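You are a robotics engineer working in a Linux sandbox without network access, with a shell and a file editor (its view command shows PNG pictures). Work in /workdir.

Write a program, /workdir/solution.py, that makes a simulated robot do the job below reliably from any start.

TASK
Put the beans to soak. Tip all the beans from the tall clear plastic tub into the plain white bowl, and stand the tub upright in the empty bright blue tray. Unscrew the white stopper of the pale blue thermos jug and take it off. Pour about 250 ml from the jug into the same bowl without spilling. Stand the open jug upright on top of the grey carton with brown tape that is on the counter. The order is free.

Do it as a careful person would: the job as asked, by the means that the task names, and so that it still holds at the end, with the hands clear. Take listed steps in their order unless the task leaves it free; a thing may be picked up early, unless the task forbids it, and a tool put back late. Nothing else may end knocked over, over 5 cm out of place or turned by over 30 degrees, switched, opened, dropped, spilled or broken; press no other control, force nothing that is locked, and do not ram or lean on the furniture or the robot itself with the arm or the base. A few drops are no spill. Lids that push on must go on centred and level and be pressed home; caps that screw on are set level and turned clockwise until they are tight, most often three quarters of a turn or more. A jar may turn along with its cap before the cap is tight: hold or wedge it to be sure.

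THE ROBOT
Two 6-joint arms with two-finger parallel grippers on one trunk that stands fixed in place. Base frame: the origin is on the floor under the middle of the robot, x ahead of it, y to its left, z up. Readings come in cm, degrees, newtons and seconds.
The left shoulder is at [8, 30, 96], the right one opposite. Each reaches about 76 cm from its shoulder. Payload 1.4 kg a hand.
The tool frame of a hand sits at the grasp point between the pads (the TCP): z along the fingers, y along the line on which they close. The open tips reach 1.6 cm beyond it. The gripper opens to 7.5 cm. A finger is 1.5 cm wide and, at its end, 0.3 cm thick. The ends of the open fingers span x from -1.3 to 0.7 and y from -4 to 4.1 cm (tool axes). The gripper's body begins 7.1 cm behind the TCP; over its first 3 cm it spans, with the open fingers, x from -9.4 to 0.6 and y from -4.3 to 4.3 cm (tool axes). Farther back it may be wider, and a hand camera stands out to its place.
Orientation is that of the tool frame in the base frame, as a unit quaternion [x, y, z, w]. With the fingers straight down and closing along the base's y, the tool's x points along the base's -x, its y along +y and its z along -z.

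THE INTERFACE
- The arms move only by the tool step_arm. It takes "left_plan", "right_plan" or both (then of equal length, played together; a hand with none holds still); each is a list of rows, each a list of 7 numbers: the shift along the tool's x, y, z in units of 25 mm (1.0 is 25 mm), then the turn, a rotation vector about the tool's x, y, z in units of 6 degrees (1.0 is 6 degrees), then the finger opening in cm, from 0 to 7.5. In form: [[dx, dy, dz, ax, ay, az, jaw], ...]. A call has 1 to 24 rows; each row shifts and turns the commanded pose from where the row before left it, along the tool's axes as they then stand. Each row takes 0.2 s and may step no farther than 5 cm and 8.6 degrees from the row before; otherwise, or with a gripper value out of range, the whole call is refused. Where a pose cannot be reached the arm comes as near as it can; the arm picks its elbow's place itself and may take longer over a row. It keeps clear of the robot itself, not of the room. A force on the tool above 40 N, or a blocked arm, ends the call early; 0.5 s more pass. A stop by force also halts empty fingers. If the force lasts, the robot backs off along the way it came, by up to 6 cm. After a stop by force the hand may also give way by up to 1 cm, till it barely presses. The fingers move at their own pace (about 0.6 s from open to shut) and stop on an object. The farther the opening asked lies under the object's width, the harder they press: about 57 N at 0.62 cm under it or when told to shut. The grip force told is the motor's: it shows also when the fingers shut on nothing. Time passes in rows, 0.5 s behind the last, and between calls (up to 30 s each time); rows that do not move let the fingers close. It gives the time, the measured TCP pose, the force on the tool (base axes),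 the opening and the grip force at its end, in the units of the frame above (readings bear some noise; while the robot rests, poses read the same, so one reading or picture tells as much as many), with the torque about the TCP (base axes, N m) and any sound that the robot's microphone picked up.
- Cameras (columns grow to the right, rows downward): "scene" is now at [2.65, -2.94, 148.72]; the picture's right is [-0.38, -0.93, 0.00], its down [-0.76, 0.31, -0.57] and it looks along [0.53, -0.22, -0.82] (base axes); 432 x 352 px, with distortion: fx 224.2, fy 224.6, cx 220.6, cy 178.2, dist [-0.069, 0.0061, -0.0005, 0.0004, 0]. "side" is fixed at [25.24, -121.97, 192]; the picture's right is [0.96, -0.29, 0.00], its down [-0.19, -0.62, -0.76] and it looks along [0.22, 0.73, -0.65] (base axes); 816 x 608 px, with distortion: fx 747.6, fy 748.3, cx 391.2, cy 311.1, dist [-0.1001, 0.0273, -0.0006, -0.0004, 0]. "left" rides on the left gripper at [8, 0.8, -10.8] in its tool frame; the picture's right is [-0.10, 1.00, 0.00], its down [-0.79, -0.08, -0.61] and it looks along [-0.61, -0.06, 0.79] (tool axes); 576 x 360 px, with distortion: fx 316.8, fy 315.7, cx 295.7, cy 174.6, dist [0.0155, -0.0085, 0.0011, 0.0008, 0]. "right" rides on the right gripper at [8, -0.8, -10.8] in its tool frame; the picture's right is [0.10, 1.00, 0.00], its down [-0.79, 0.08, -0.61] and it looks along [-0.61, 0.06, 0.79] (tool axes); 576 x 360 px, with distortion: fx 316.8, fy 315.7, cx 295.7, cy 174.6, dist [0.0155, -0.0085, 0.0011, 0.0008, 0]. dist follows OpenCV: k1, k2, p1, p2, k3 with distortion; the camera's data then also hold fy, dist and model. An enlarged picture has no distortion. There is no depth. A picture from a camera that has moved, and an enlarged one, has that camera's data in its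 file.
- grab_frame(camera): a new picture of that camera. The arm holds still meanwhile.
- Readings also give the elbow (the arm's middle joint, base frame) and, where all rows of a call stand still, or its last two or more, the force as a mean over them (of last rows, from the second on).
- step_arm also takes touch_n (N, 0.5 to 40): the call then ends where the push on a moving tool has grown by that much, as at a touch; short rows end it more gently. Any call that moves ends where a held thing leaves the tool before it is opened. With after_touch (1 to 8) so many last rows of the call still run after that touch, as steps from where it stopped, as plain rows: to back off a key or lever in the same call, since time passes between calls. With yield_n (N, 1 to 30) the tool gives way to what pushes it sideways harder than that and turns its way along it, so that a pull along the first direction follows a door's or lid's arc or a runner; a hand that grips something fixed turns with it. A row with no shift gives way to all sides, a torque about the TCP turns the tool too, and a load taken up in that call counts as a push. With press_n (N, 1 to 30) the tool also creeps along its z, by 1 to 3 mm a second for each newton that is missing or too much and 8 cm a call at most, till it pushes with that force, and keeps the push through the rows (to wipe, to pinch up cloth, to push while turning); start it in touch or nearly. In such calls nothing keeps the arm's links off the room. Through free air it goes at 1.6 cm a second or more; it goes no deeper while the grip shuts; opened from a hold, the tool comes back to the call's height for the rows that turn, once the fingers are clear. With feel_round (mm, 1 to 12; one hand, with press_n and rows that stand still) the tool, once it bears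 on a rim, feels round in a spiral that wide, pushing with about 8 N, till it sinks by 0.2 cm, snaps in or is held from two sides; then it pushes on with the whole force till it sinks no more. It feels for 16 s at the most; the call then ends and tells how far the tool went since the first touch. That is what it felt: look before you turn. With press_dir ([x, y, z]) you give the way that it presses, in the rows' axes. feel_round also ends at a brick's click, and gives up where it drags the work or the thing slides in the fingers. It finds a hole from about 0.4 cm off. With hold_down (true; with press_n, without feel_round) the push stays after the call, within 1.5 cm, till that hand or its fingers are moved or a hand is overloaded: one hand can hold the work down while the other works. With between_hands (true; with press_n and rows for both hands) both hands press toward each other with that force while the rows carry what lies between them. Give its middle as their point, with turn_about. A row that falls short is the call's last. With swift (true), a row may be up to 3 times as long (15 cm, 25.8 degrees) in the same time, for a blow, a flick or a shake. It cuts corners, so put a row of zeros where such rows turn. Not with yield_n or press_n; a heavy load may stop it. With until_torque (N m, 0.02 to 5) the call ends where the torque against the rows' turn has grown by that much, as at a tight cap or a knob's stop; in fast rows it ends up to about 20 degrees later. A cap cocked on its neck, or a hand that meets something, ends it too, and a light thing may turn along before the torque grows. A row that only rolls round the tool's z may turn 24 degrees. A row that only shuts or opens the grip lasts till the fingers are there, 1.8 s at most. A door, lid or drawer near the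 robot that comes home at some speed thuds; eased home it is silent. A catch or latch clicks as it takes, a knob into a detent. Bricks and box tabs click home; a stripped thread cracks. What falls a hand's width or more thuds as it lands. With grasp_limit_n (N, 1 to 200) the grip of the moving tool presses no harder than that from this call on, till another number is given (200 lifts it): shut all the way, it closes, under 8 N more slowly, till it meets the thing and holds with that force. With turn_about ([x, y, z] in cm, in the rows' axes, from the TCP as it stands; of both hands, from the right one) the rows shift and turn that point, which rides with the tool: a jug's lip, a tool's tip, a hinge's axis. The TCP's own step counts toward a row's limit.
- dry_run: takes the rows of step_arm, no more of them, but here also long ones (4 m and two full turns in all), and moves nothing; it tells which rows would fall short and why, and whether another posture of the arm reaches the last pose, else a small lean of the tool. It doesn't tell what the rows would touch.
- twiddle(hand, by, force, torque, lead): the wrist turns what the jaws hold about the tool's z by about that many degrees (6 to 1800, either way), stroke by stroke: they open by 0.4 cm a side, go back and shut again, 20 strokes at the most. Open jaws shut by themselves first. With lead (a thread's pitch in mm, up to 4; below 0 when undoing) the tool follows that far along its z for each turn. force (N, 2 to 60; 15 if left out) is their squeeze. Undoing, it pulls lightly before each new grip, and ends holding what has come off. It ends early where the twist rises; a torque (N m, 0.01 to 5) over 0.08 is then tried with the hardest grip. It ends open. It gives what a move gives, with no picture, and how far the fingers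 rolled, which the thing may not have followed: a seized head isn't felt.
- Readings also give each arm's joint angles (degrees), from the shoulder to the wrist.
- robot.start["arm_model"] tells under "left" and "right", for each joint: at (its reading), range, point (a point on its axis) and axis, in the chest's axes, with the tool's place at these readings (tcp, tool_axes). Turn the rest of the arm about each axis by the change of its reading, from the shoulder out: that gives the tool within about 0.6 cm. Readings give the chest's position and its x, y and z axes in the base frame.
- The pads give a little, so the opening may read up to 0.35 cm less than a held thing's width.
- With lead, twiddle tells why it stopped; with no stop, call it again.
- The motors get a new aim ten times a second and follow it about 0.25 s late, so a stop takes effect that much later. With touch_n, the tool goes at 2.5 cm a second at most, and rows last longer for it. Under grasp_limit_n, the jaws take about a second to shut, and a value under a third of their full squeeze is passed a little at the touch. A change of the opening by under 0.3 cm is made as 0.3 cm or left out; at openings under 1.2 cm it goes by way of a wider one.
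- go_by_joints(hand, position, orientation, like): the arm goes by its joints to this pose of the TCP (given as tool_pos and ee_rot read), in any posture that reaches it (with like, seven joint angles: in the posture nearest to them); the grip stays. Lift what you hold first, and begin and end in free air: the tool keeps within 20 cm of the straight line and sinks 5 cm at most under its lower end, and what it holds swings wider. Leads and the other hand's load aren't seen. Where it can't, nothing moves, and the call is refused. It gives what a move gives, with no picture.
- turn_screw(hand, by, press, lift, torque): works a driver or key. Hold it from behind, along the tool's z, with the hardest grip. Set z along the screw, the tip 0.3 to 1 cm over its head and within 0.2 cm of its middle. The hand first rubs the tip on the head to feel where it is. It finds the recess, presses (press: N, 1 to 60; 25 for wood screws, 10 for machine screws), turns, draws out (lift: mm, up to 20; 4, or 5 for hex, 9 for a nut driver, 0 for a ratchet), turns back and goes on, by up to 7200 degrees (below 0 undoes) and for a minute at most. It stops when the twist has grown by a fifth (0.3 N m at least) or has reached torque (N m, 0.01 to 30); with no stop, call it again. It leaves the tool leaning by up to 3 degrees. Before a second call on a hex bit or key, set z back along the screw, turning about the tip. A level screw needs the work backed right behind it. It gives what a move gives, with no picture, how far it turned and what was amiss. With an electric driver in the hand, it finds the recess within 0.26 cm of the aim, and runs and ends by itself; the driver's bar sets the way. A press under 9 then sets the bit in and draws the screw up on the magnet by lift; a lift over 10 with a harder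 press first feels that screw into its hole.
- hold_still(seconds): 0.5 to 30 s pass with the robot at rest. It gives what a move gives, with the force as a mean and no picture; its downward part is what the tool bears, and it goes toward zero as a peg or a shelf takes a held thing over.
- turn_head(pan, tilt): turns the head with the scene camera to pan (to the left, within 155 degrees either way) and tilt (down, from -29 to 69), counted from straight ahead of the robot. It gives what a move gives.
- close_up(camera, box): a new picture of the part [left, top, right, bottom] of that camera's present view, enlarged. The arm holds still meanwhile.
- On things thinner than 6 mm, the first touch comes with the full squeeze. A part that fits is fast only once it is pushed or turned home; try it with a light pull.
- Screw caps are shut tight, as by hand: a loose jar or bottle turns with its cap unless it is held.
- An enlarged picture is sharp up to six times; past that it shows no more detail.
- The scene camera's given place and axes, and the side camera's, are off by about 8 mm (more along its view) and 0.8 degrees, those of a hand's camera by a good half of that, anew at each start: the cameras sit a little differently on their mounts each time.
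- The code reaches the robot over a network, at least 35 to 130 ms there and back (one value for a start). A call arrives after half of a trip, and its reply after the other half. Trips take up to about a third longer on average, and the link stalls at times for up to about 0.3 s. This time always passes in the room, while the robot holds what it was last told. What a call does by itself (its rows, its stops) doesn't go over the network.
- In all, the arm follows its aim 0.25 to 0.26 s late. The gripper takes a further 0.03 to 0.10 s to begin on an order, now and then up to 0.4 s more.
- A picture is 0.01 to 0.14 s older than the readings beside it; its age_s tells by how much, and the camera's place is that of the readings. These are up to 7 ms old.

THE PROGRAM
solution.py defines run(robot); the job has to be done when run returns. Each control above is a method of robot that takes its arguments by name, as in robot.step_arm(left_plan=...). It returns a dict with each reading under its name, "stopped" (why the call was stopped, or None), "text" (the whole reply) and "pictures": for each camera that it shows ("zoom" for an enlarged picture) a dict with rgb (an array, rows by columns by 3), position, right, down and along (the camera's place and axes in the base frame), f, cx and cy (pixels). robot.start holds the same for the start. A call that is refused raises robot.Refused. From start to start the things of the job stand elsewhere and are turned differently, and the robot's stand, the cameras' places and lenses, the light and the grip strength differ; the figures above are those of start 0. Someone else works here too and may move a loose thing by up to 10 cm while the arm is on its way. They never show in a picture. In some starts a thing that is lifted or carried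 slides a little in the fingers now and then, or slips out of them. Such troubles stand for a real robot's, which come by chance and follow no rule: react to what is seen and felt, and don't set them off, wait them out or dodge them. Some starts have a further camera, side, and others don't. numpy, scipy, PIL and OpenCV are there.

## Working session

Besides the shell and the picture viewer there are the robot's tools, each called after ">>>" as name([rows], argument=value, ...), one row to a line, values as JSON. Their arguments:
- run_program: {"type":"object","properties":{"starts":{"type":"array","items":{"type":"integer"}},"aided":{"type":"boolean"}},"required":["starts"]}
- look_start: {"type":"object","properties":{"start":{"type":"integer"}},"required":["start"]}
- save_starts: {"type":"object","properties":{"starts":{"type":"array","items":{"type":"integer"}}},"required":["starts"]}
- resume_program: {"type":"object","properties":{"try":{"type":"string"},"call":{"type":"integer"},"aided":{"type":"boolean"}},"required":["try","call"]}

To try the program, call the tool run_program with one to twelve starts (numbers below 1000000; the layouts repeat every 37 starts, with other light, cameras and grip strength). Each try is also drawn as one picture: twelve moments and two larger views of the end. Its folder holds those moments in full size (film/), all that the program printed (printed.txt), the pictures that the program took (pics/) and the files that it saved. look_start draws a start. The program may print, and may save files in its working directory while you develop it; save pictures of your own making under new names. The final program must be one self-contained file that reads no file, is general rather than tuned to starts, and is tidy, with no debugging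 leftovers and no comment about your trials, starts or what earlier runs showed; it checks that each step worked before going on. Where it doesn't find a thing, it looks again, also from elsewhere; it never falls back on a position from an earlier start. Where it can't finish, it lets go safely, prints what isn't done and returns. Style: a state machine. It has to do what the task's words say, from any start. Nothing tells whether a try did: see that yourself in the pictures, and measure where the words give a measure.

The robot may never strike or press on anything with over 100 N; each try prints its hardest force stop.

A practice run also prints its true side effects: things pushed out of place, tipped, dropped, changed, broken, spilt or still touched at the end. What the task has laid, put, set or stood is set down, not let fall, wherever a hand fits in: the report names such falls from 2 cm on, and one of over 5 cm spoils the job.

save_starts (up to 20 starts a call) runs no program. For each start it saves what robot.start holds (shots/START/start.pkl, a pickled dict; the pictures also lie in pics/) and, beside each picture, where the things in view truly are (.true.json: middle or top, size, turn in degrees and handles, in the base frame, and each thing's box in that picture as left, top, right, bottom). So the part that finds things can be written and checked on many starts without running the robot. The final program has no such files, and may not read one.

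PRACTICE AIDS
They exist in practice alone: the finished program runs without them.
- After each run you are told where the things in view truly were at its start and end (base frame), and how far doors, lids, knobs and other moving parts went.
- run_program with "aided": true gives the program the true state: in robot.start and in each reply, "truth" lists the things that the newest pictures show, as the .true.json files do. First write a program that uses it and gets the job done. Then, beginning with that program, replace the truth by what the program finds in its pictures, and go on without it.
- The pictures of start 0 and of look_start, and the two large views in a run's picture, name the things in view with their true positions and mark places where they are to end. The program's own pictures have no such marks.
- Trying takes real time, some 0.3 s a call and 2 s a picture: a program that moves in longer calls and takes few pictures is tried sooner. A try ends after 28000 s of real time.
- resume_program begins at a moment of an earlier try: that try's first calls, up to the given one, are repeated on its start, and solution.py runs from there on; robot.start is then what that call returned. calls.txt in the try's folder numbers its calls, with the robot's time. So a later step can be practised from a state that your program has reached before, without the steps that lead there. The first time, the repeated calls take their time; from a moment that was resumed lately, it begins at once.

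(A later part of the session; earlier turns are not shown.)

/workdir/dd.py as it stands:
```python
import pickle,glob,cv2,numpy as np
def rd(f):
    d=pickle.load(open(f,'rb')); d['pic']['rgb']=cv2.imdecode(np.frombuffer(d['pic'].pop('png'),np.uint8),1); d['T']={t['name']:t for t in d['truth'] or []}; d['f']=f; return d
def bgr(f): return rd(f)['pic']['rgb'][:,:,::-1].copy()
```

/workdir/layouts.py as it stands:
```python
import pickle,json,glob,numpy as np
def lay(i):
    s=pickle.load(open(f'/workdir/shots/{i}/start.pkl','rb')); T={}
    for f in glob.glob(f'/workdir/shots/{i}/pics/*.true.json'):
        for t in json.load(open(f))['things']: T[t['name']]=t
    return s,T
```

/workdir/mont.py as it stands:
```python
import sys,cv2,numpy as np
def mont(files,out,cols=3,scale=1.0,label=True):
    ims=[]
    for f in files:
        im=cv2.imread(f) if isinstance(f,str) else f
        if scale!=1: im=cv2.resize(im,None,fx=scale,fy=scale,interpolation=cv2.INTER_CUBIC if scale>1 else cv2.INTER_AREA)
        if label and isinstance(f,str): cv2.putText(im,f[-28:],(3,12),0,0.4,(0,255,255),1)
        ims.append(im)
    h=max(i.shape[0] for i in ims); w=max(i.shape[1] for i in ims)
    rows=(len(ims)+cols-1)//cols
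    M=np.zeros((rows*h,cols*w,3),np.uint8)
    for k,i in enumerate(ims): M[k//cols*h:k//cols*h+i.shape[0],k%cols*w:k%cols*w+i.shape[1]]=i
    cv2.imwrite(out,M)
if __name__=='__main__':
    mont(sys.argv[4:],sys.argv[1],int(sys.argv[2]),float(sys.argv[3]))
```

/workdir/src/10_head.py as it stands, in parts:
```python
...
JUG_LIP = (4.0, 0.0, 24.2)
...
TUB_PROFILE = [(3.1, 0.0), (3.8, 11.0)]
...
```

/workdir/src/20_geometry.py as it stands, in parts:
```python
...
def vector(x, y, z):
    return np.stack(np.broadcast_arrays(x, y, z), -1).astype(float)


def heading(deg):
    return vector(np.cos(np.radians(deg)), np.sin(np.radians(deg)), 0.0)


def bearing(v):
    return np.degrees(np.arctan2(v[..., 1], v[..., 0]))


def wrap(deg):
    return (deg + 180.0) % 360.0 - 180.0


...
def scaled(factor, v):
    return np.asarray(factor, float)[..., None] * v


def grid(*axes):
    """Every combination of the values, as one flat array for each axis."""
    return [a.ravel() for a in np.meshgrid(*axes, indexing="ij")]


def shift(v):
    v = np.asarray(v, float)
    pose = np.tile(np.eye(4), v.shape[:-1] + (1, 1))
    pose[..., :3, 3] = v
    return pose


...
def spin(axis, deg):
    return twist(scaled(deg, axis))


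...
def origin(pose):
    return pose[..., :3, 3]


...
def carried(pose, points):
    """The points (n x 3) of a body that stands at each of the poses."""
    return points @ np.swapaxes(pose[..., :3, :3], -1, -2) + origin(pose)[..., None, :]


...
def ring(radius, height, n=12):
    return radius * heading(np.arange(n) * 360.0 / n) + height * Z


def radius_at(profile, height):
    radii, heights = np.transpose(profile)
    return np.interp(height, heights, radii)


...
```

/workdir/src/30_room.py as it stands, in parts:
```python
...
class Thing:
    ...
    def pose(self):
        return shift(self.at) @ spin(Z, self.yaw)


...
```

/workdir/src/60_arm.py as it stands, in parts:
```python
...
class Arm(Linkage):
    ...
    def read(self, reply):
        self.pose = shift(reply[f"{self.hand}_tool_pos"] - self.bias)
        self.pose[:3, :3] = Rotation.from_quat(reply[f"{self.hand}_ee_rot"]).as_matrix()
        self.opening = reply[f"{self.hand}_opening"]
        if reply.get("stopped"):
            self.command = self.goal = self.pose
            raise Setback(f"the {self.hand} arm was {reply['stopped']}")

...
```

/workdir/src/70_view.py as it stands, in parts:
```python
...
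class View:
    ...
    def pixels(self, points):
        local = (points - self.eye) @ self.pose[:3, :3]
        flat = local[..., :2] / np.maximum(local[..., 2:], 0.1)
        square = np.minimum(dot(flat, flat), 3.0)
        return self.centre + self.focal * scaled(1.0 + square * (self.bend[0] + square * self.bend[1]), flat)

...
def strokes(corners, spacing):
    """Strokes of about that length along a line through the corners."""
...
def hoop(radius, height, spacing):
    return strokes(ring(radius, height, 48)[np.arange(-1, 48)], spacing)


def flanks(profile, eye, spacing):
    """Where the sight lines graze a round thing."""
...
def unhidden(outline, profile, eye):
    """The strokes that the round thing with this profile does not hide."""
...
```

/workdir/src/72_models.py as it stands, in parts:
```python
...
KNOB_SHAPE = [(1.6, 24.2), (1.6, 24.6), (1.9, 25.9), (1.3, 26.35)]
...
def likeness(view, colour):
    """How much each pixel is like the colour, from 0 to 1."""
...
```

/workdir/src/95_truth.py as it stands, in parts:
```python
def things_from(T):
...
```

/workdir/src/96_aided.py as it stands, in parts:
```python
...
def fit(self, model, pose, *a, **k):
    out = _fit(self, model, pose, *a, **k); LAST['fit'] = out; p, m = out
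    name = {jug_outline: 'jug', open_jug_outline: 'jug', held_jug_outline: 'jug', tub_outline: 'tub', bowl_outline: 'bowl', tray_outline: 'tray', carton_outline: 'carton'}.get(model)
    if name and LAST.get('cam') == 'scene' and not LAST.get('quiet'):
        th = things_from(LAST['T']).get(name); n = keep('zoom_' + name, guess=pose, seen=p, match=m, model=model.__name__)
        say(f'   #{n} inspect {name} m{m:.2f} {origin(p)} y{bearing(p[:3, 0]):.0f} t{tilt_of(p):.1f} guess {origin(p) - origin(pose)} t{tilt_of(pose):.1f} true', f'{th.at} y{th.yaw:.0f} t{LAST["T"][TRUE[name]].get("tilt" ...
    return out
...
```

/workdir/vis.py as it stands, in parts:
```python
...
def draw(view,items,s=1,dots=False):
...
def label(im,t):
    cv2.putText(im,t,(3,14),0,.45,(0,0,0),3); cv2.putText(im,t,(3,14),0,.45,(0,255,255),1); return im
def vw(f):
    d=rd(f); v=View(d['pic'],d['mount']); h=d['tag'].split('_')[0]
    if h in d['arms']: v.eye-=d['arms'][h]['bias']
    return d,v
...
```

>>> run_program(starts=[2,16,29,36,39,53,66,7], aided=true)

```text
start 2: the program ran to its end; ended at 2 s after 4 calls; force stops 0; side effects: none; picture: runs/025_start2/film.png
truly, at the start (base frame, cm): bean tub middle [38.5, -46.5, 90.5], turned 23.0 degrees; noodle bowl middle [42.4, -27.8, 89.2], turned -86.0 degrees; blue tray top [81.1, -26.0, 85.3], turned -91.0 degrees; thermos jug middle [45.9, 3.4, 97.1], turned 20.0 degrees; spare straw carton middle [72.7, 14.5, 89.5], turned 91.0 degrees; thermos stopper middle [43.1, 2.4, 109.3], turned 20.0 degrees; sponge middle [62.0, 53.0, 86.6]; kettle switch middle [61.6, -60.2, 88.8], turned to 0.0 degrees (shut 0.0, open 14.0); tool drawer middle [50.6, -53.8, 70.4], slid to 0.0 (shut 0.0, open 33.0)
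truly, at the end (base frame, cm): bean tub middle [38.5, -46.5, 90.5], turned 23.0 degrees; noodle bowl middle [42.4, -27.8, 89.2], turned -86.0 degrees; blue tray top [81.1, -26.0, 85.3], turned -91.0 degrees; thermos jug middle [45.9, 3.4, 97.1], turned 20.0 degrees; spare straw carton middle [72.7, 14.5, 89.5], turned 91.0 degrees; thermos stopper middle [43.1, 2.4, 109.3], turned 20.0 degrees; sponge middle [62.0, 53.0, 86.6]; kettle switch middle [61.6, -60.2, 88.8], turned to 0.0 degrees (shut 0.0, open 14.0); tool drawer middle [50.6, -53.8, 70.4], slid to 0.0 (shut 0.0, open 33.0)
truly, parts that move: kettle switch turns from 0 (shut) to 14 (open) degrees: 0 at the start, 0 to 0 on the way, 0 at the end; tool drawer slides from 0 (shut) to 330 (open) mm: 0 at the start, 0 to 0 on the way, 0 at the end

start 16: the program ran to its end; ended at 2 s after 4 calls; force stops 0; side effects: none; picture: runs/025_start16/film.png
truly, at the start (base frame, cm): bean tub middle [32.7, -37.1, 90.5], turned 61.0 degrees; noodle bowl middle [45.1, -15.2, 89.2], turned -67.0 degrees; blue tray top [84.5, -4.9, 85.3], turned 93.0 degrees; thermos jug middle [51.9, 17.6, 97.1], turned 5.0 degrees; spare straw carton middle [81.2, 22.4, 89.5], turned -4.0 degrees; tool drawer middle [50.6, -33.8, 70.4], slid to 0.0 (shut 0.0, open 33.0); kettle switch middle [61.6, -40.2, 88.8], turned to 0.0 degrees (shut 0.0, open 14.0); stock drawer middle [50.6, 22.7, 70.4], slid to 0.0 (shut 0.0, open 33.0); thermos stopper middle [48.9, 17.4, 109.3], turned 5.0 degrees; kettle middle [71.5, -41.3, 96.4], turned -110.0 degrees; kettle base middle [72.6, -38.3, 86.1], turned -110.0 degrees; kettle lid middle [72.5, -38.7, 106.5], turned to -0.0 degrees (shut 0.0, open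 82.0)
truly, at the end (base frame, cm): bean tub middle [32.7, -37.1, 90.5], turned 61.0 degrees; noodle bowl middle [45.1, -15.2, 89.2], turned -67.0 degrees; blue tray top [84.5, -4.9, 85.3], turned 93.0 degrees; thermos jug middle [51.9, 17.6, 97.1], turned 5.0 degrees; spare straw carton middle [81.2, 22.4, 89.5], turned -4.0 degrees; tool drawer middle [50.6, -33.8, 70.4], slid to 0.0 (shut 0.0, open 33.0); kettle switch middle [61.6, -40.2, 88.8], turned to 0.0 degrees (shut 0.0, open 14.0); stock drawer middle [50.6, 22.7, 70.4], slid to 0.0 (shut 0.0, open 33.0); thermos stopper middle [48.9, 17.4, 109.3], turned 5.0 degrees; kettle middle [71.5, -41.3, 96.4], turned -110.0 degrees; kettle base middle [72.6, -38.3, 86.1], turned -110.0 degrees; kettle lid middle [72.5, -38.7, 106.5], turned to -0.0 degrees (shut 0.0, open 82.0)
truly, parts that move: tool drawer slides from 0 (shut) to 330 (open) mm: 0 at the start, 0 to 0 on the way, 0 at the end; kettle switch turns from 0 (shut) to 14 (open) degrees: 0 at the start, 0 to 0 on the way, 0 at the end; stock drawer slides from 0 (shut) to 330 (open) mm: 0 at the start, 0 to 0 on the way, 0 at the end; kettle lid turns from 0 (shut) to 82 (open) degrees: -0 at the start, -0 to -0 on the way, -0 at the end

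start 29: the program ran to its end; ended at 2 s after 4 calls; force stops 0; side effects: none; picture: runs/025_start29/film.png
truly, at the start (base frame, cm): bean tub middle [39.4, -42.5, 90.5], turned -29.0 degrees; noodle bowl middle [46.2, -14.2, 89.2], turned -44.0 degrees; blue tray top [79.7, -11.4, 85.3], turned -81.0 degrees; thermos jug middle [42.4, 21.4, 97.1], turned 30.0 degrees; spare straw carton middle [78.8, 12.7, 89.5], turned 1.0 degrees; thermos stopper middle [39.8, 19.9, 109.3], turned 30.0 degrees; tool drawer middle [55.6, -38.8, 70.4], slid to 0.0 (shut 0.0, open 33.0); stock drawer middle [55.6, 17.7, 70.4], slid to 0.0 (shut 0.0, open 33.0); bag drawer middle [55.7, 69.0, 70.5], slid to 0.0 (shut 0.0, open 33.0); kettle switch middle [66.6, -45.2, 88.8], turned to 0.0 degrees (shut 0.0, open 14.0); sponge middle [67.0, 68.0, 86.6]
truly, at the end (base frame, cm): bean tub middle [39.4, -42.5, 90.5], turned -29.0 degrees; noodle bowl middle [46.2, -14.2, 89.2], turned -44.0 degrees; blue tray top [79.7, -11.4, 85.3], turned -81.0 degrees; thermos jug middle [42.4, 21.4, 97.1], turned 30.0 degrees; spare straw carton middle [78.8, 12.7, 89.5], turned 1.0 degrees; thermos stopper middle [39.8, 19.9, 109.3], turned 30.0 degrees; tool drawer middle [55.6, -38.8, 70.4], slid to 0.0 (shut 0.0, open 33.0); stock drawer middle [55.6, 17.7, 70.4], slid to 0.0 (shut 0.0, open 33.0); bag drawer middle [55.7, 69.0, 70.5], slid to 0.0 (shut 0.0, open 33.0); kettle switch middle [66.6, -45.2, 88.8], turned to 0.0 degrees (shut 0.0, open 14.0); sponge middle [67.0, 68.0, 86.6]
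truly, parts that move: tool drawer slides from 0 (shut) to 330 (open) mm: 0 at the start, 0 to 0 on the way, 0 at the end; stock drawer slides from 0 (shut) to 330 (open) mm: 0 at the start, 0 to 0 on the way, 0 at the end; bag drawer slides from 0 (shut) to 330 (open) mm: 0 at the start, 0 to 0 on the way, 0 at the end; kettle switch turns from 0 (shut) to 14 (open) degrees: 0 at the start, 0 to 0 on the way, 0 at the end

start 36: the program ran to its end; ended at 2 s after 4 calls; force stops 0; side effects: none; picture: runs/025_start36/film.png
truly, at the start (base frame, cm): bean tub middle [41.7, -50.4, 90.5], turned 85.0 degrees; noodle bowl middle [49.0, -28.2, 89.2], turned 3.0 degrees; blue tray top [79.0, -19.0, 85.3], turned 0.0 degrees; thermos jug middle [41.8, 23.5, 97.1], turned 47.0 degrees; spare straw carton middle [69.6, 14.1, 89.5], turned 160.0 degrees; thermos stopper middle [39.8, 21.3, 109.3], turned 47.0 degrees; tool drawer middle [50.6, -43.8, 70.4], slid to 0.0 (shut 0.0, open 33.0); sponge middle [62.0, 63.0, 86.6]; stock drawer middle [50.6, 12.7, 70.4], slid to 0.0 (shut 0.0, open 33.0); kettle switch middle [61.6, -50.2, 88.8], turned to 0.0 degrees (shut 0.0, open 14.0); large preserved egg middle [48.8, 80.4, 92.5], turned -95.0 degrees; small preserved egg middle [53.7, 81.7, 87.2], turned 90.0 degrees
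truly, at the end (base frame, cm): bean tub middle [41.7, -50.4, 90.5], turned 85.0 degrees; noodle bowl middle [49.0, -28.2, 89.2], turned 3.0 degrees; blue tray top [79.0, -19.0, 85.3], turned 0.0 degrees; thermos jug middle [41.8, 23.5, 97.1], turned 47.0 degrees; spare straw carton middle [69.6, 14.1, 89.5], turned 160.0 degrees; thermos stopper middle [39.8, 21.3, 109.3], turned 47.0 degrees; tool drawer middle [50.6, -43.8, 70.4], slid to 0.0 (shut 0.0, open 33.0); sponge middle [62.0, 63.0, 86.6]; stock drawer middle [50.6, 12.7, 70.4], slid to 0.0 (shut 0.0, open 33.0); kettle switch middle [61.6, -50.2, 88.8], turned to 0.0 degrees (shut 0.0, open 14.0); large preserved egg middle [48.8, 80.4, 92.5], turned -95.0 degrees; small preserved egg middle [53.7, 81.7, 87.2], turned 90.0 degrees
truly, parts that move: tool drawer slides from 0 (shut) to 330 (open) mm: 0 at the start, 0 to 0 on the way, 0 at the end; stock drawer slides from 0 (shut) to 330 (open) mm: 0 at the start, 0 to 0 on the way, 0 at the end; kettle switch turns from 0 (shut) to 14 (open) degrees: 0 at the start, 0 to 0 on the way, 0 at the end

start 39: the program ran to its end; ended at 2 s after 4 calls; force stops 0; side effects: none; picture: runs/025_start39/film.png
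truly, at the start (base frame, cm): bean tub middle [38.5, -46.5, 90.5], turned 23.0 degrees; noodle bowl middle [42.4, -27.8, 89.2], turned -86.0 degrees; blue tray top [81.1, -26.0, 85.3], turned -91.0 degrees; thermos jug middle [45.9, 3.4, 97.1], turned 20.0 degrees; spare straw carton middle [72.7, 14.5, 89.5], turned 91.0 degrees; thermos stopper middle [43.1, 2.4, 109.3], turned 20.0 degrees; sponge middle [62.0, 53.0, 86.6]; kettle switch middle [61.6, -60.2, 88.8], turned to 0.0 degrees (shut 0.0, open 14.0); tool drawer middle [50.6, -53.8, 70.4], slid to 0.0 (shut 0.0, open 33.0)
truly, at the end (base frame, cm): bean tub middle [38.5, -46.5, 90.5], turned 23.0 degrees; noodle bowl middle [42.4, -27.8, 89.2], turned -86.0 degrees; blue tray top [81.1, -26.0, 85.3], turned -91.0 degrees; thermos jug middle [45.9, 3.4, 97.1], turned 20.0 degrees; spare straw carton middle [72.7, 14.5, 89.5], turned 91.0 degrees; thermos stopper middle [43.1, 2.4, 109.3], turned 20.0 degrees; sponge middle [62.0, 53.0, 86.6]; kettle switch middle [61.6, -60.2, 88.8], turned to 0.0 degrees (shut 0.0, open 14.0); tool drawer middle [50.6, -53.8, 70.4], slid to 0.0 (shut 0.0, open 33.0)
truly, parts that move: kettle switch turns from 0 (shut) to 14 (open) degrees: 0 at the start, 0 to 0 on the way, 0 at the end; tool drawer slides from 0 (shut) to 330 (open) mm: 0 at the start, 0 to 0 on the way, 0 at the end

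start 53: the program ran to its end; ended at 2 s after 4 calls; force stops 0; side effects: none; picture: runs/025_start53/film.png
truly, at the start (base frame, cm): bean tub middle [32.7, -37.1, 90.5], turned 61.0 degrees; noodle bowl middle [45.1, -15.2, 89.2], turned -67.0 degrees; blue tray top [84.5, -4.9, 85.3], turned 93.0 degrees; thermos jug middle [51.9, 17.6, 97.1], turned 5.0 degrees; spare straw carton middle [81.2, 22.4, 89.5], turned -4.0 degrees; tool drawer middle [50.6, -33.8, 70.4], slid to 0.0 (shut 0.0, open 33.0); kettle switch middle [61.6, -40.2, 88.8], turned to 0.0 degrees (shut 0.0, open 14.0); stock drawer middle [50.6, 22.7, 70.4], slid to 0.0 (shut 0.0, open 33.0); thermos stopper middle [48.9, 17.4, 109.3], turned 5.0 degrees; kettle middle [71.5, -41.3, 96.4], turned -110.0 degrees; kettle base middle [72.6, -38.3, 86.1], turned -110.0 degrees; kettle lid middle [72.5, -38.7, 106.5], turned to -0.0 degrees (shut 0.0, open 82.0)
truly, at the end (base frame, cm): bean tub middle [32.7, -37.1, 90.5], turned 61.0 degrees; noodle bowl middle [45.1, -15.2, 89.2], turned -67.0 degrees; blue tray top [84.5, -4.9, 85.3], turned 93.0 degrees; thermos jug middle [51.9, 17.6, 97.1], turned 5.0 degrees; spare straw carton middle [81.2, 22.4, 89.5], turned -4.0 degrees; tool drawer middle [50.6, -33.8, 70.4], slid to 0.0 (shut 0.0, open 33.0); kettle switch middle [61.6, -40.2, 88.8], turned to 0.0 degrees (shut 0.0, open 14.0); stock drawer middle [50.6, 22.7, 70.4], slid to 0.0 (shut 0.0, open 33.0); thermos stopper middle [48.9, 17.4, 109.3], turned 5.0 degrees; kettle middle [71.5, -41.3, 96.4], turned -110.0 degrees; kettle base middle [72.6, -38.3, 86.1], turned -110.0 degrees; kettle lid middle [72.5, -38.7, 106.5], turned to -0.0 degrees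 (shut 0.0, open 82.0)
truly, parts that move: tool drawer slides from 0 (shut) to 330 (open) mm: 0 at the start, 0 to 0 on the way, 0 at the end; kettle switch turns from 0 (shut) to 14 (open) degrees: 0 at the start, 0 to 0 on the way, 0 at the end; stock drawer slides from 0 (shut) to 330 (open) mm: 0 at the start, 0 to 0 on the way, 0 at the end; kettle lid turns from 0 (shut) to 82 (open) degrees: -0 at the start, -0 to -0 on the way, -0 at the end

start 66: the program ran to its end; ended at 2 s after 4 calls; force stops 0; side effects: none; picture: runs/025_start66/film.png
truly, at the start (base frame, cm): bean tub middle [39.4, -42.5, 90.5], turned -29.0 degrees; noodle bowl middle [46.2, -14.2, 89.2], turned -44.0 degrees; blue tray top [79.7, -11.4, 85.3], turned -81.0 degrees; thermos jug middle [42.4, 21.4, 97.1], turned 30.0 degrees; spare straw carton middle [78.8, 12.7, 89.5], turned 1.0 degrees; thermos stopper middle [39.8, 19.9, 109.3], turned 30.0 degrees; tool drawer middle [55.6, -38.8, 70.4], slid to 0.0 (shut 0.0, open 33.0); stock drawer middle [55.6, 17.7, 70.4], slid to 0.0 (shut 0.0, open 33.0); bag drawer middle [55.7, 69.0, 70.5], slid to 0.0 (shut 0.0, open 33.0); kettle switch middle [66.6, -45.2, 88.8], turned to 0.0 degrees (shut 0.0, open 14.0); sponge middle [67.0, 68.0, 86.6]
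truly, at the end (base frame, cm): bean tub middle [39.4, -42.5, 90.5], turned -29.0 degrees; noodle bowl middle [46.2, -14.2, 89.2], turned -44.0 degrees; blue tray top [79.7, -11.4, 85.3], turned -81.0 degrees; thermos jug middle [42.4, 21.4, 97.1], turned 30.0 degrees; spare straw carton middle [78.8, 12.7, 89.5], turned 1.0 degrees; thermos stopper middle [39.8, 19.9, 109.3], turned 30.0 degrees; tool drawer middle [55.6, -38.8, 70.4], slid to 0.0 (shut 0.0, open 33.0); stock drawer middle [55.6, 17.7, 70.4], slid to 0.0 (shut 0.0, open 33.0); bag drawer middle [55.7, 69.0, 70.5], slid to 0.0 (shut 0.0, open 33.0); kettle switch middle [66.6, -45.2, 88.8], turned to 0.0 degrees (shut 0.0, open 14.0); sponge middle [67.0, 68.0, 86.6]
truly, parts that move: tool drawer slides from 0 (shut) to 330 (open) mm: 0 at the start, 0 to 0 on the way, 0 at the end; stock drawer slides from 0 (shut) to 330 (open) mm: 0 at the start, 0 to 0 on the way, 0 at the end; bag drawer slides from 0 (shut) to 330 (open) mm: 0 at the start, 0 to 0 on the way, 0 at the end; kettle switch turns from 0 (shut) to 14 (open) degrees: 0 at the start, 0 to 0 on the way, 0 at the end

start 7: the program ran to its end; ended at 2 s after 4 calls; force stops 0; side effects: none; picture: runs/025_start7/film.png
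truly, at the start (base frame, cm): bean tub middle [44.5, -52.6, 90.5], turned -109.0 degrees; noodle bowl middle [49.5, -20.1, 89.2], turned 57.0 degrees; blue tray top [87.2, -15.1, 85.3], turned 80.0 degrees; thermos jug middle [37.4, 10.2, 97.1], turned 169.0 degrees; spare straw carton middle [79.5, 11.7, 89.5], turned -2.0 degrees; stock drawer middle [50.6, 12.7, 70.4], slid to 0.0 (shut 0.0, open 33.0); thermos stopper middle [40.3, 9.7, 109.3], turned 169.0 degrees; tool drawer middle [50.6, -43.8, 70.4], slid to 0.0 (shut 0.0, open 33.0); kettle switch middle [61.6, -50.2, 88.8], turned to 0.0 degrees (shut 0.0, open 14.0); sponge middle [62.0, 63.0, 86.6]; kettle middle [71.5, -51.3, 96.4], turned -110.0 degrees; kettle base middle [72.6, -48.3, 86.1], turned -110.0 degrees
truly, at the end (base frame, cm): bean tub middle [44.5, -52.6, 90.5], turned -109.0 degrees; noodle bowl middle [49.5, -20.1, 89.2], turned 57.0 degrees; blue tray top [87.2, -15.1, 85.3], turned 80.0 degrees; thermos jug middle [37.4, 10.2, 97.1], turned 169.0 degrees; spare straw carton middle [79.5, 11.7, 89.5], turned -2.0 degrees; stock drawer middle [50.6, 12.7, 70.4], slid to 0.0 (shut 0.0, open 33.0); thermos stopper middle [40.3, 9.7, 109.3], turned 169.0 degrees; tool drawer middle [50.6, -43.8, 70.4], slid to 0.0 (shut 0.0, open 33.0); kettle switch middle [61.6, -50.2, 88.8], turned to 0.0 degrees (shut 0.0, open 14.0); sponge middle [62.0, 63.0, 86.6]; kettle middle [71.5, -51.3, 96.4], turned -110.0 degrees; kettle base middle [72.6, -48.3, 86.1], turned -110.0 degrees
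truly, parts that move: stock drawer slides from 0 (shut) to 330 (open) mm: 0 at the start, 0 to 0 on the way, 0 at the end; tool drawer slides from 0 (shut) to 330 (open) mm: 0 at the start, 0 to 0 on the way, 0 at the end; kettle switch turns from 0 (shut) to 14 (open) degrees: 0 at the start, 0 to 0 on the way, 0 at the end
```

```bash
cd /workdir; cat > /tmp/a.py <<'E'
exec(open('/workdir/vis.py').read())
ims=[]
for f in sorted(glob.glob('/workdir/runs/025_*/data/*zoom_neck*')):
    d,v=vw(f); ims.append(label(draw(v,[]),f[14:26]))
mont(ims,'/tmp/m.png',4)
E
python /tmp/a.py
```

```text
(no output)
```

View /tmp/m.png

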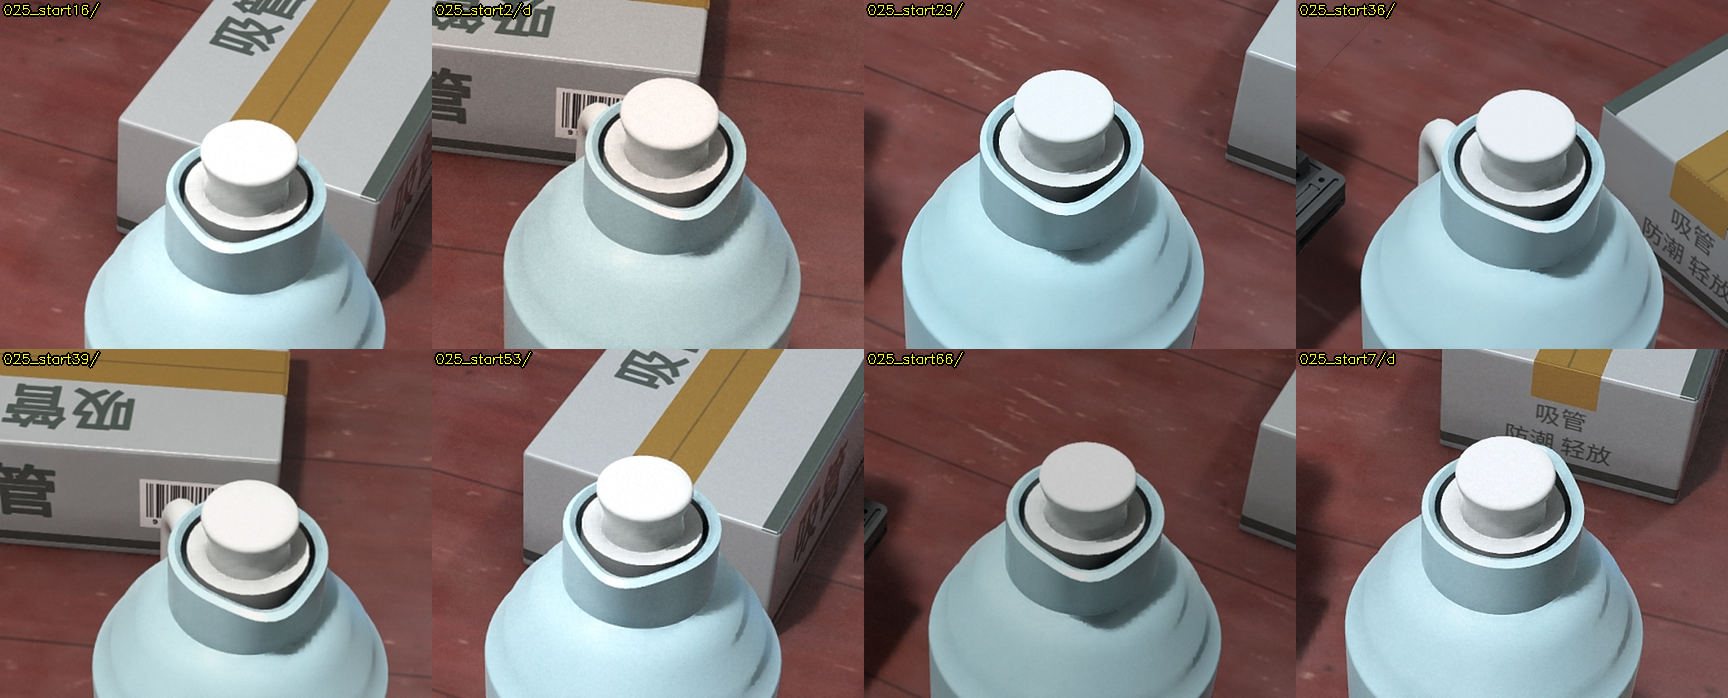

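```bash
cd /workdir; cat > t_neck.py <<'E'
exec(open('/workdir/vis.py').read())
def rim(radius, tip):
    ways = np.arange(0.0, 361.0, 5.0)
    return scaled(radius + tip * np.cos(np.radians(np.clip(wrap(ways) * 2.0, -90, 90))) ** 2, heading(ways))
def mouth_outline(eye):
    parts = [strokes(rim(r, 0.72) + JUG_LIP[2] * Z, 0.25) for r in (2.75, 3.15)] + [hoop(1.8, 26.35, 0.4)]
    return unhidden(np.concatenate(parts), KNOB_SHAPE, eye)
ims=[]
for f in sorted(glob.glob('/workdir/runs/025_*/data/*zoom_neck*')):
    d,v=vw(f); T={t['name']:t for t in d['truth']}; j=things_from(T)['jug']; out=[]
    for dy in (-18,0,18):
        p,m=v.fit(mouth_outline,j.pose@spin(Z,dy),(1.8,1.8,1.8,2,2,22),24.2*Z); out.append((round(float(wrap(bearing(p[:3,0])-j.yaw))),round(m,2)))
    print(f[14:26],out)
    g=vector(*grid(np.linspace(4.5,-4.5,360),np.linspace(4.5,-4.5,360),[24.2])).reshape(360,360,3)
    im=np.clip(v.read(v.rgb,v.pixels(carried(p,g))),0,255).astype(np.uint8)[:,:,::-1].copy()
    for r in (2.75,3.15):
        for q in rim(r,.72): cv2.circle(im,(int((4.5-q[1])*40),int((4.5-q[0])*40)),1,(0,0,255),-1)
    ims.append(label(im,f[14:26]))
mont(ims,'/tmp/m.png',4)
E
python t_neck.py
```

```text
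025_start16/ [(1, 0.6), (0, 0.6), (1, 0.6)]
025_start2/d [(0, 0.63), (0, 0.63), (0, 0.62)]
025_start29/ [(-1, 0.63), (0, 0.63), (0, 0.62)]
025_start36/ [(0, 0.63), (-1, 0.64), (0, 0.63)]
025_start39/ [(-1, 0.61), (0, 0.61), (-1, 0.61)]
025_start53/ [(1, 0.63), (1, 0.63), (1, 0.63)]
025_start66/ [(-1, 0.61), (0, 0.61), (-1, 0.61)]
025_start7/d [(2, 0.65), (3, 0.64), (26, 0.61)]
```

View /tmp/m.png

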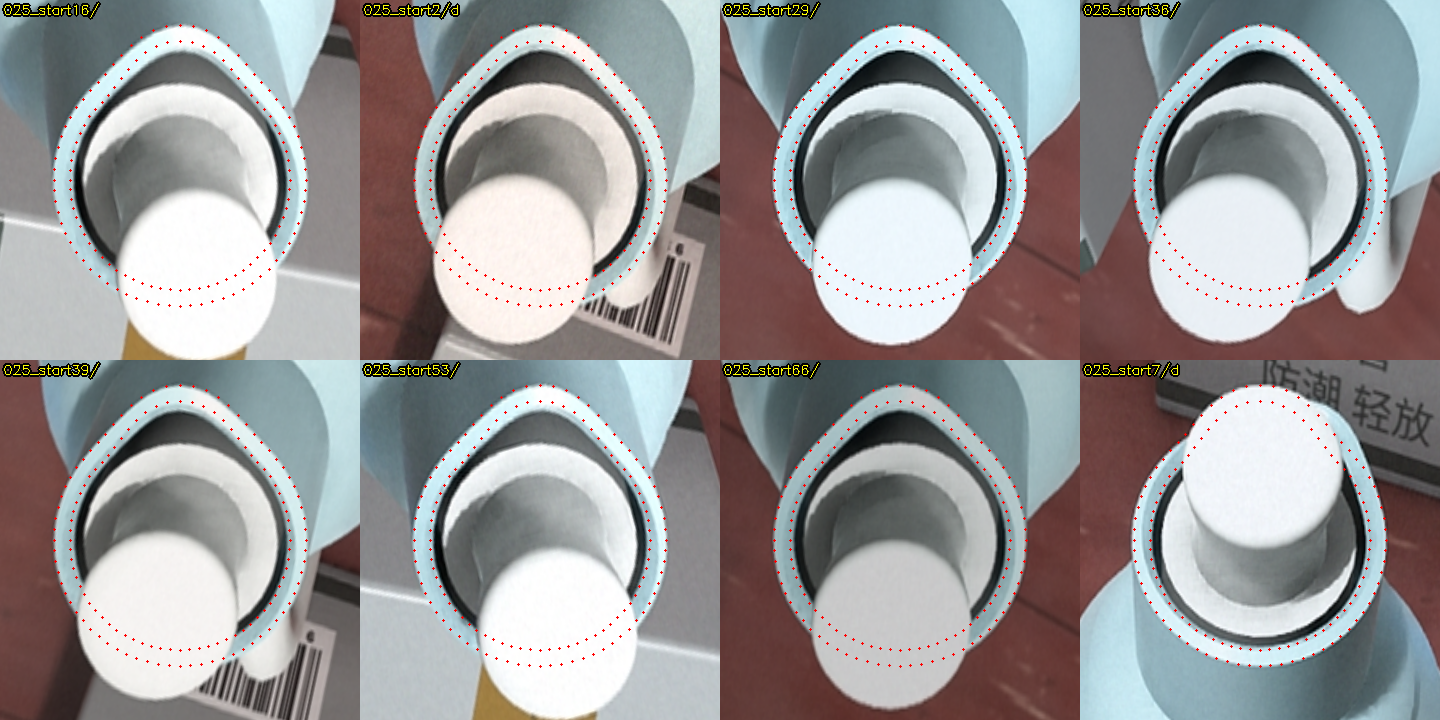

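```bash
cd /workdir; cat > /tmp/a.py <<'E'
exec(open('/workdir/vis.py').read())
def top_of_tub(eye):
    return np.concatenate([flanks([(radius_at(TUB_PROFILE,5.0),5.0),TUB_PROFILE[-1]], eye, 0.4), hoop(*TUB_PROFILE[-1], 0.5)])
ims=[]
for run in sorted(glob.glob('/workdir/runs/020_*')):
    fb=sorted(glob.glob(run+'/data/*beans_in_bowl*'))
    if not fb: continue
    d,v=vw(fb[-1]); foot=origin(d['seen'])
    pts=foot+np.vstack([ring(r,2.5,round(8*r)) for r in np.arange(0.3,3.6,0.3)])
    b=v.read(likeness(v,'beans'),v.pixels(pts)); share=(b>0.2).mean(); allshare=(likeness(v,'beans')>0.2).mean()
    im1=label(draw(v,[],0.62),'%s %.2f'%(run[18:],share))
    n=int(fb[-1].split('/')[-1][:3])
    f=[f for f in sorted(glob.glob(run+'/data/*zoom_tray*')) if int(f.split('/')[-1][:3])>n]
    if not f: ims+=[im1,im1*0]; continue
    d,v=vw(f[0]); at=d['things']['tub'][0]; T={t['name']:t for t in d['truth']}
    p,m=v.fit(top_of_tub,shift(at),(3.5,3.5,2,3,3,0),8*Z); p2,m2=v.fit(tub_outline,shift(at),(3.5,3.5,2,3,3,0),8*Z)
    bad=[round(v.fit(top_of_tub,shift(at+o),(3.5,3.5,2,3,3,0),8*Z)[1],2) for o in (9*Y,-9*Y,9*X)]
    print(run[18:],'beans %.2f'%share,'m %.2f %.2f'%(m,m2),origin(p)-at,T.get('bean tub',{}).get('centre'),bad)
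    ims+=[im1,label(draw(v,[(p,top_of_tub,(0,0,255))],0.62),'%.2f'%m)]
mont(ims,'/tmp/m.png',6)
E
python /tmp/a.py
```

```text
start0 beans 0.00 m 0.83 0.79 [ 0.81 -0.81 -0.62] [80.2, -25.9, 90.8] [0.43, 0.33, 0.33]
start1 beans 0.01 m 0.77 0.79 [ 3.07 -2.38 -1.13] [82.5, -25.7, 90.8] [0.52, 0.31, 0.33]
start11 beans 0.00 m 0.88 0.75 [-0.19 -1.54 -0.37] [74.3, -18.4, 90.8] [0.34, 0.55, 0.36]
start14 beans 0.63 m 0.85 0.81 [1.94 0.86 0.04] [78.2, -15.4, 90.8] [0.3, 0.4, 0.83]
start2 beans 0.03 m 0.77 0.81 [ 1.52 -1.95 -0.46] [76.6, -29.7, 90.8] [0.39, 0.33, 0.29]
start21 beans 0.53 m 0.90 0.70 [ 0.6   1.48 -0.54] [79.4, 24.4, 90.8] [0.34, 0.32, 0.34]
start29 beans 0.00 m 0.86 0.84 [ 1.62 -1.63 -0.94] [74.0, -14.7, 90.8] [0.32, 0.24, 0.25]
start4 beans 0.00 m 0.28 0.18 [ 1.36 -1.8   0.48] [14.6, -62.6, 109.9] [0.15, 0.48, 0.32]
start5 beans 0.06 m 0.78 0.74 [ 0.8  -3.47  0.08] [76.9, -28.9, 90.8] [0.3, 0.53, 0.31]
start7 beans 0.63 m 0.87 0.66 [ 0.01 -1.23 -0.8 ] [77.8, -19.1, 90.8] [0.34, 0.44, 0.27]
start8 beans 0.01 m 0.82 0.78 [ 1.62 -1.65 -1.24] [76.2, -33.3, 90.8] [0.41, 0.29, 0.43]
```

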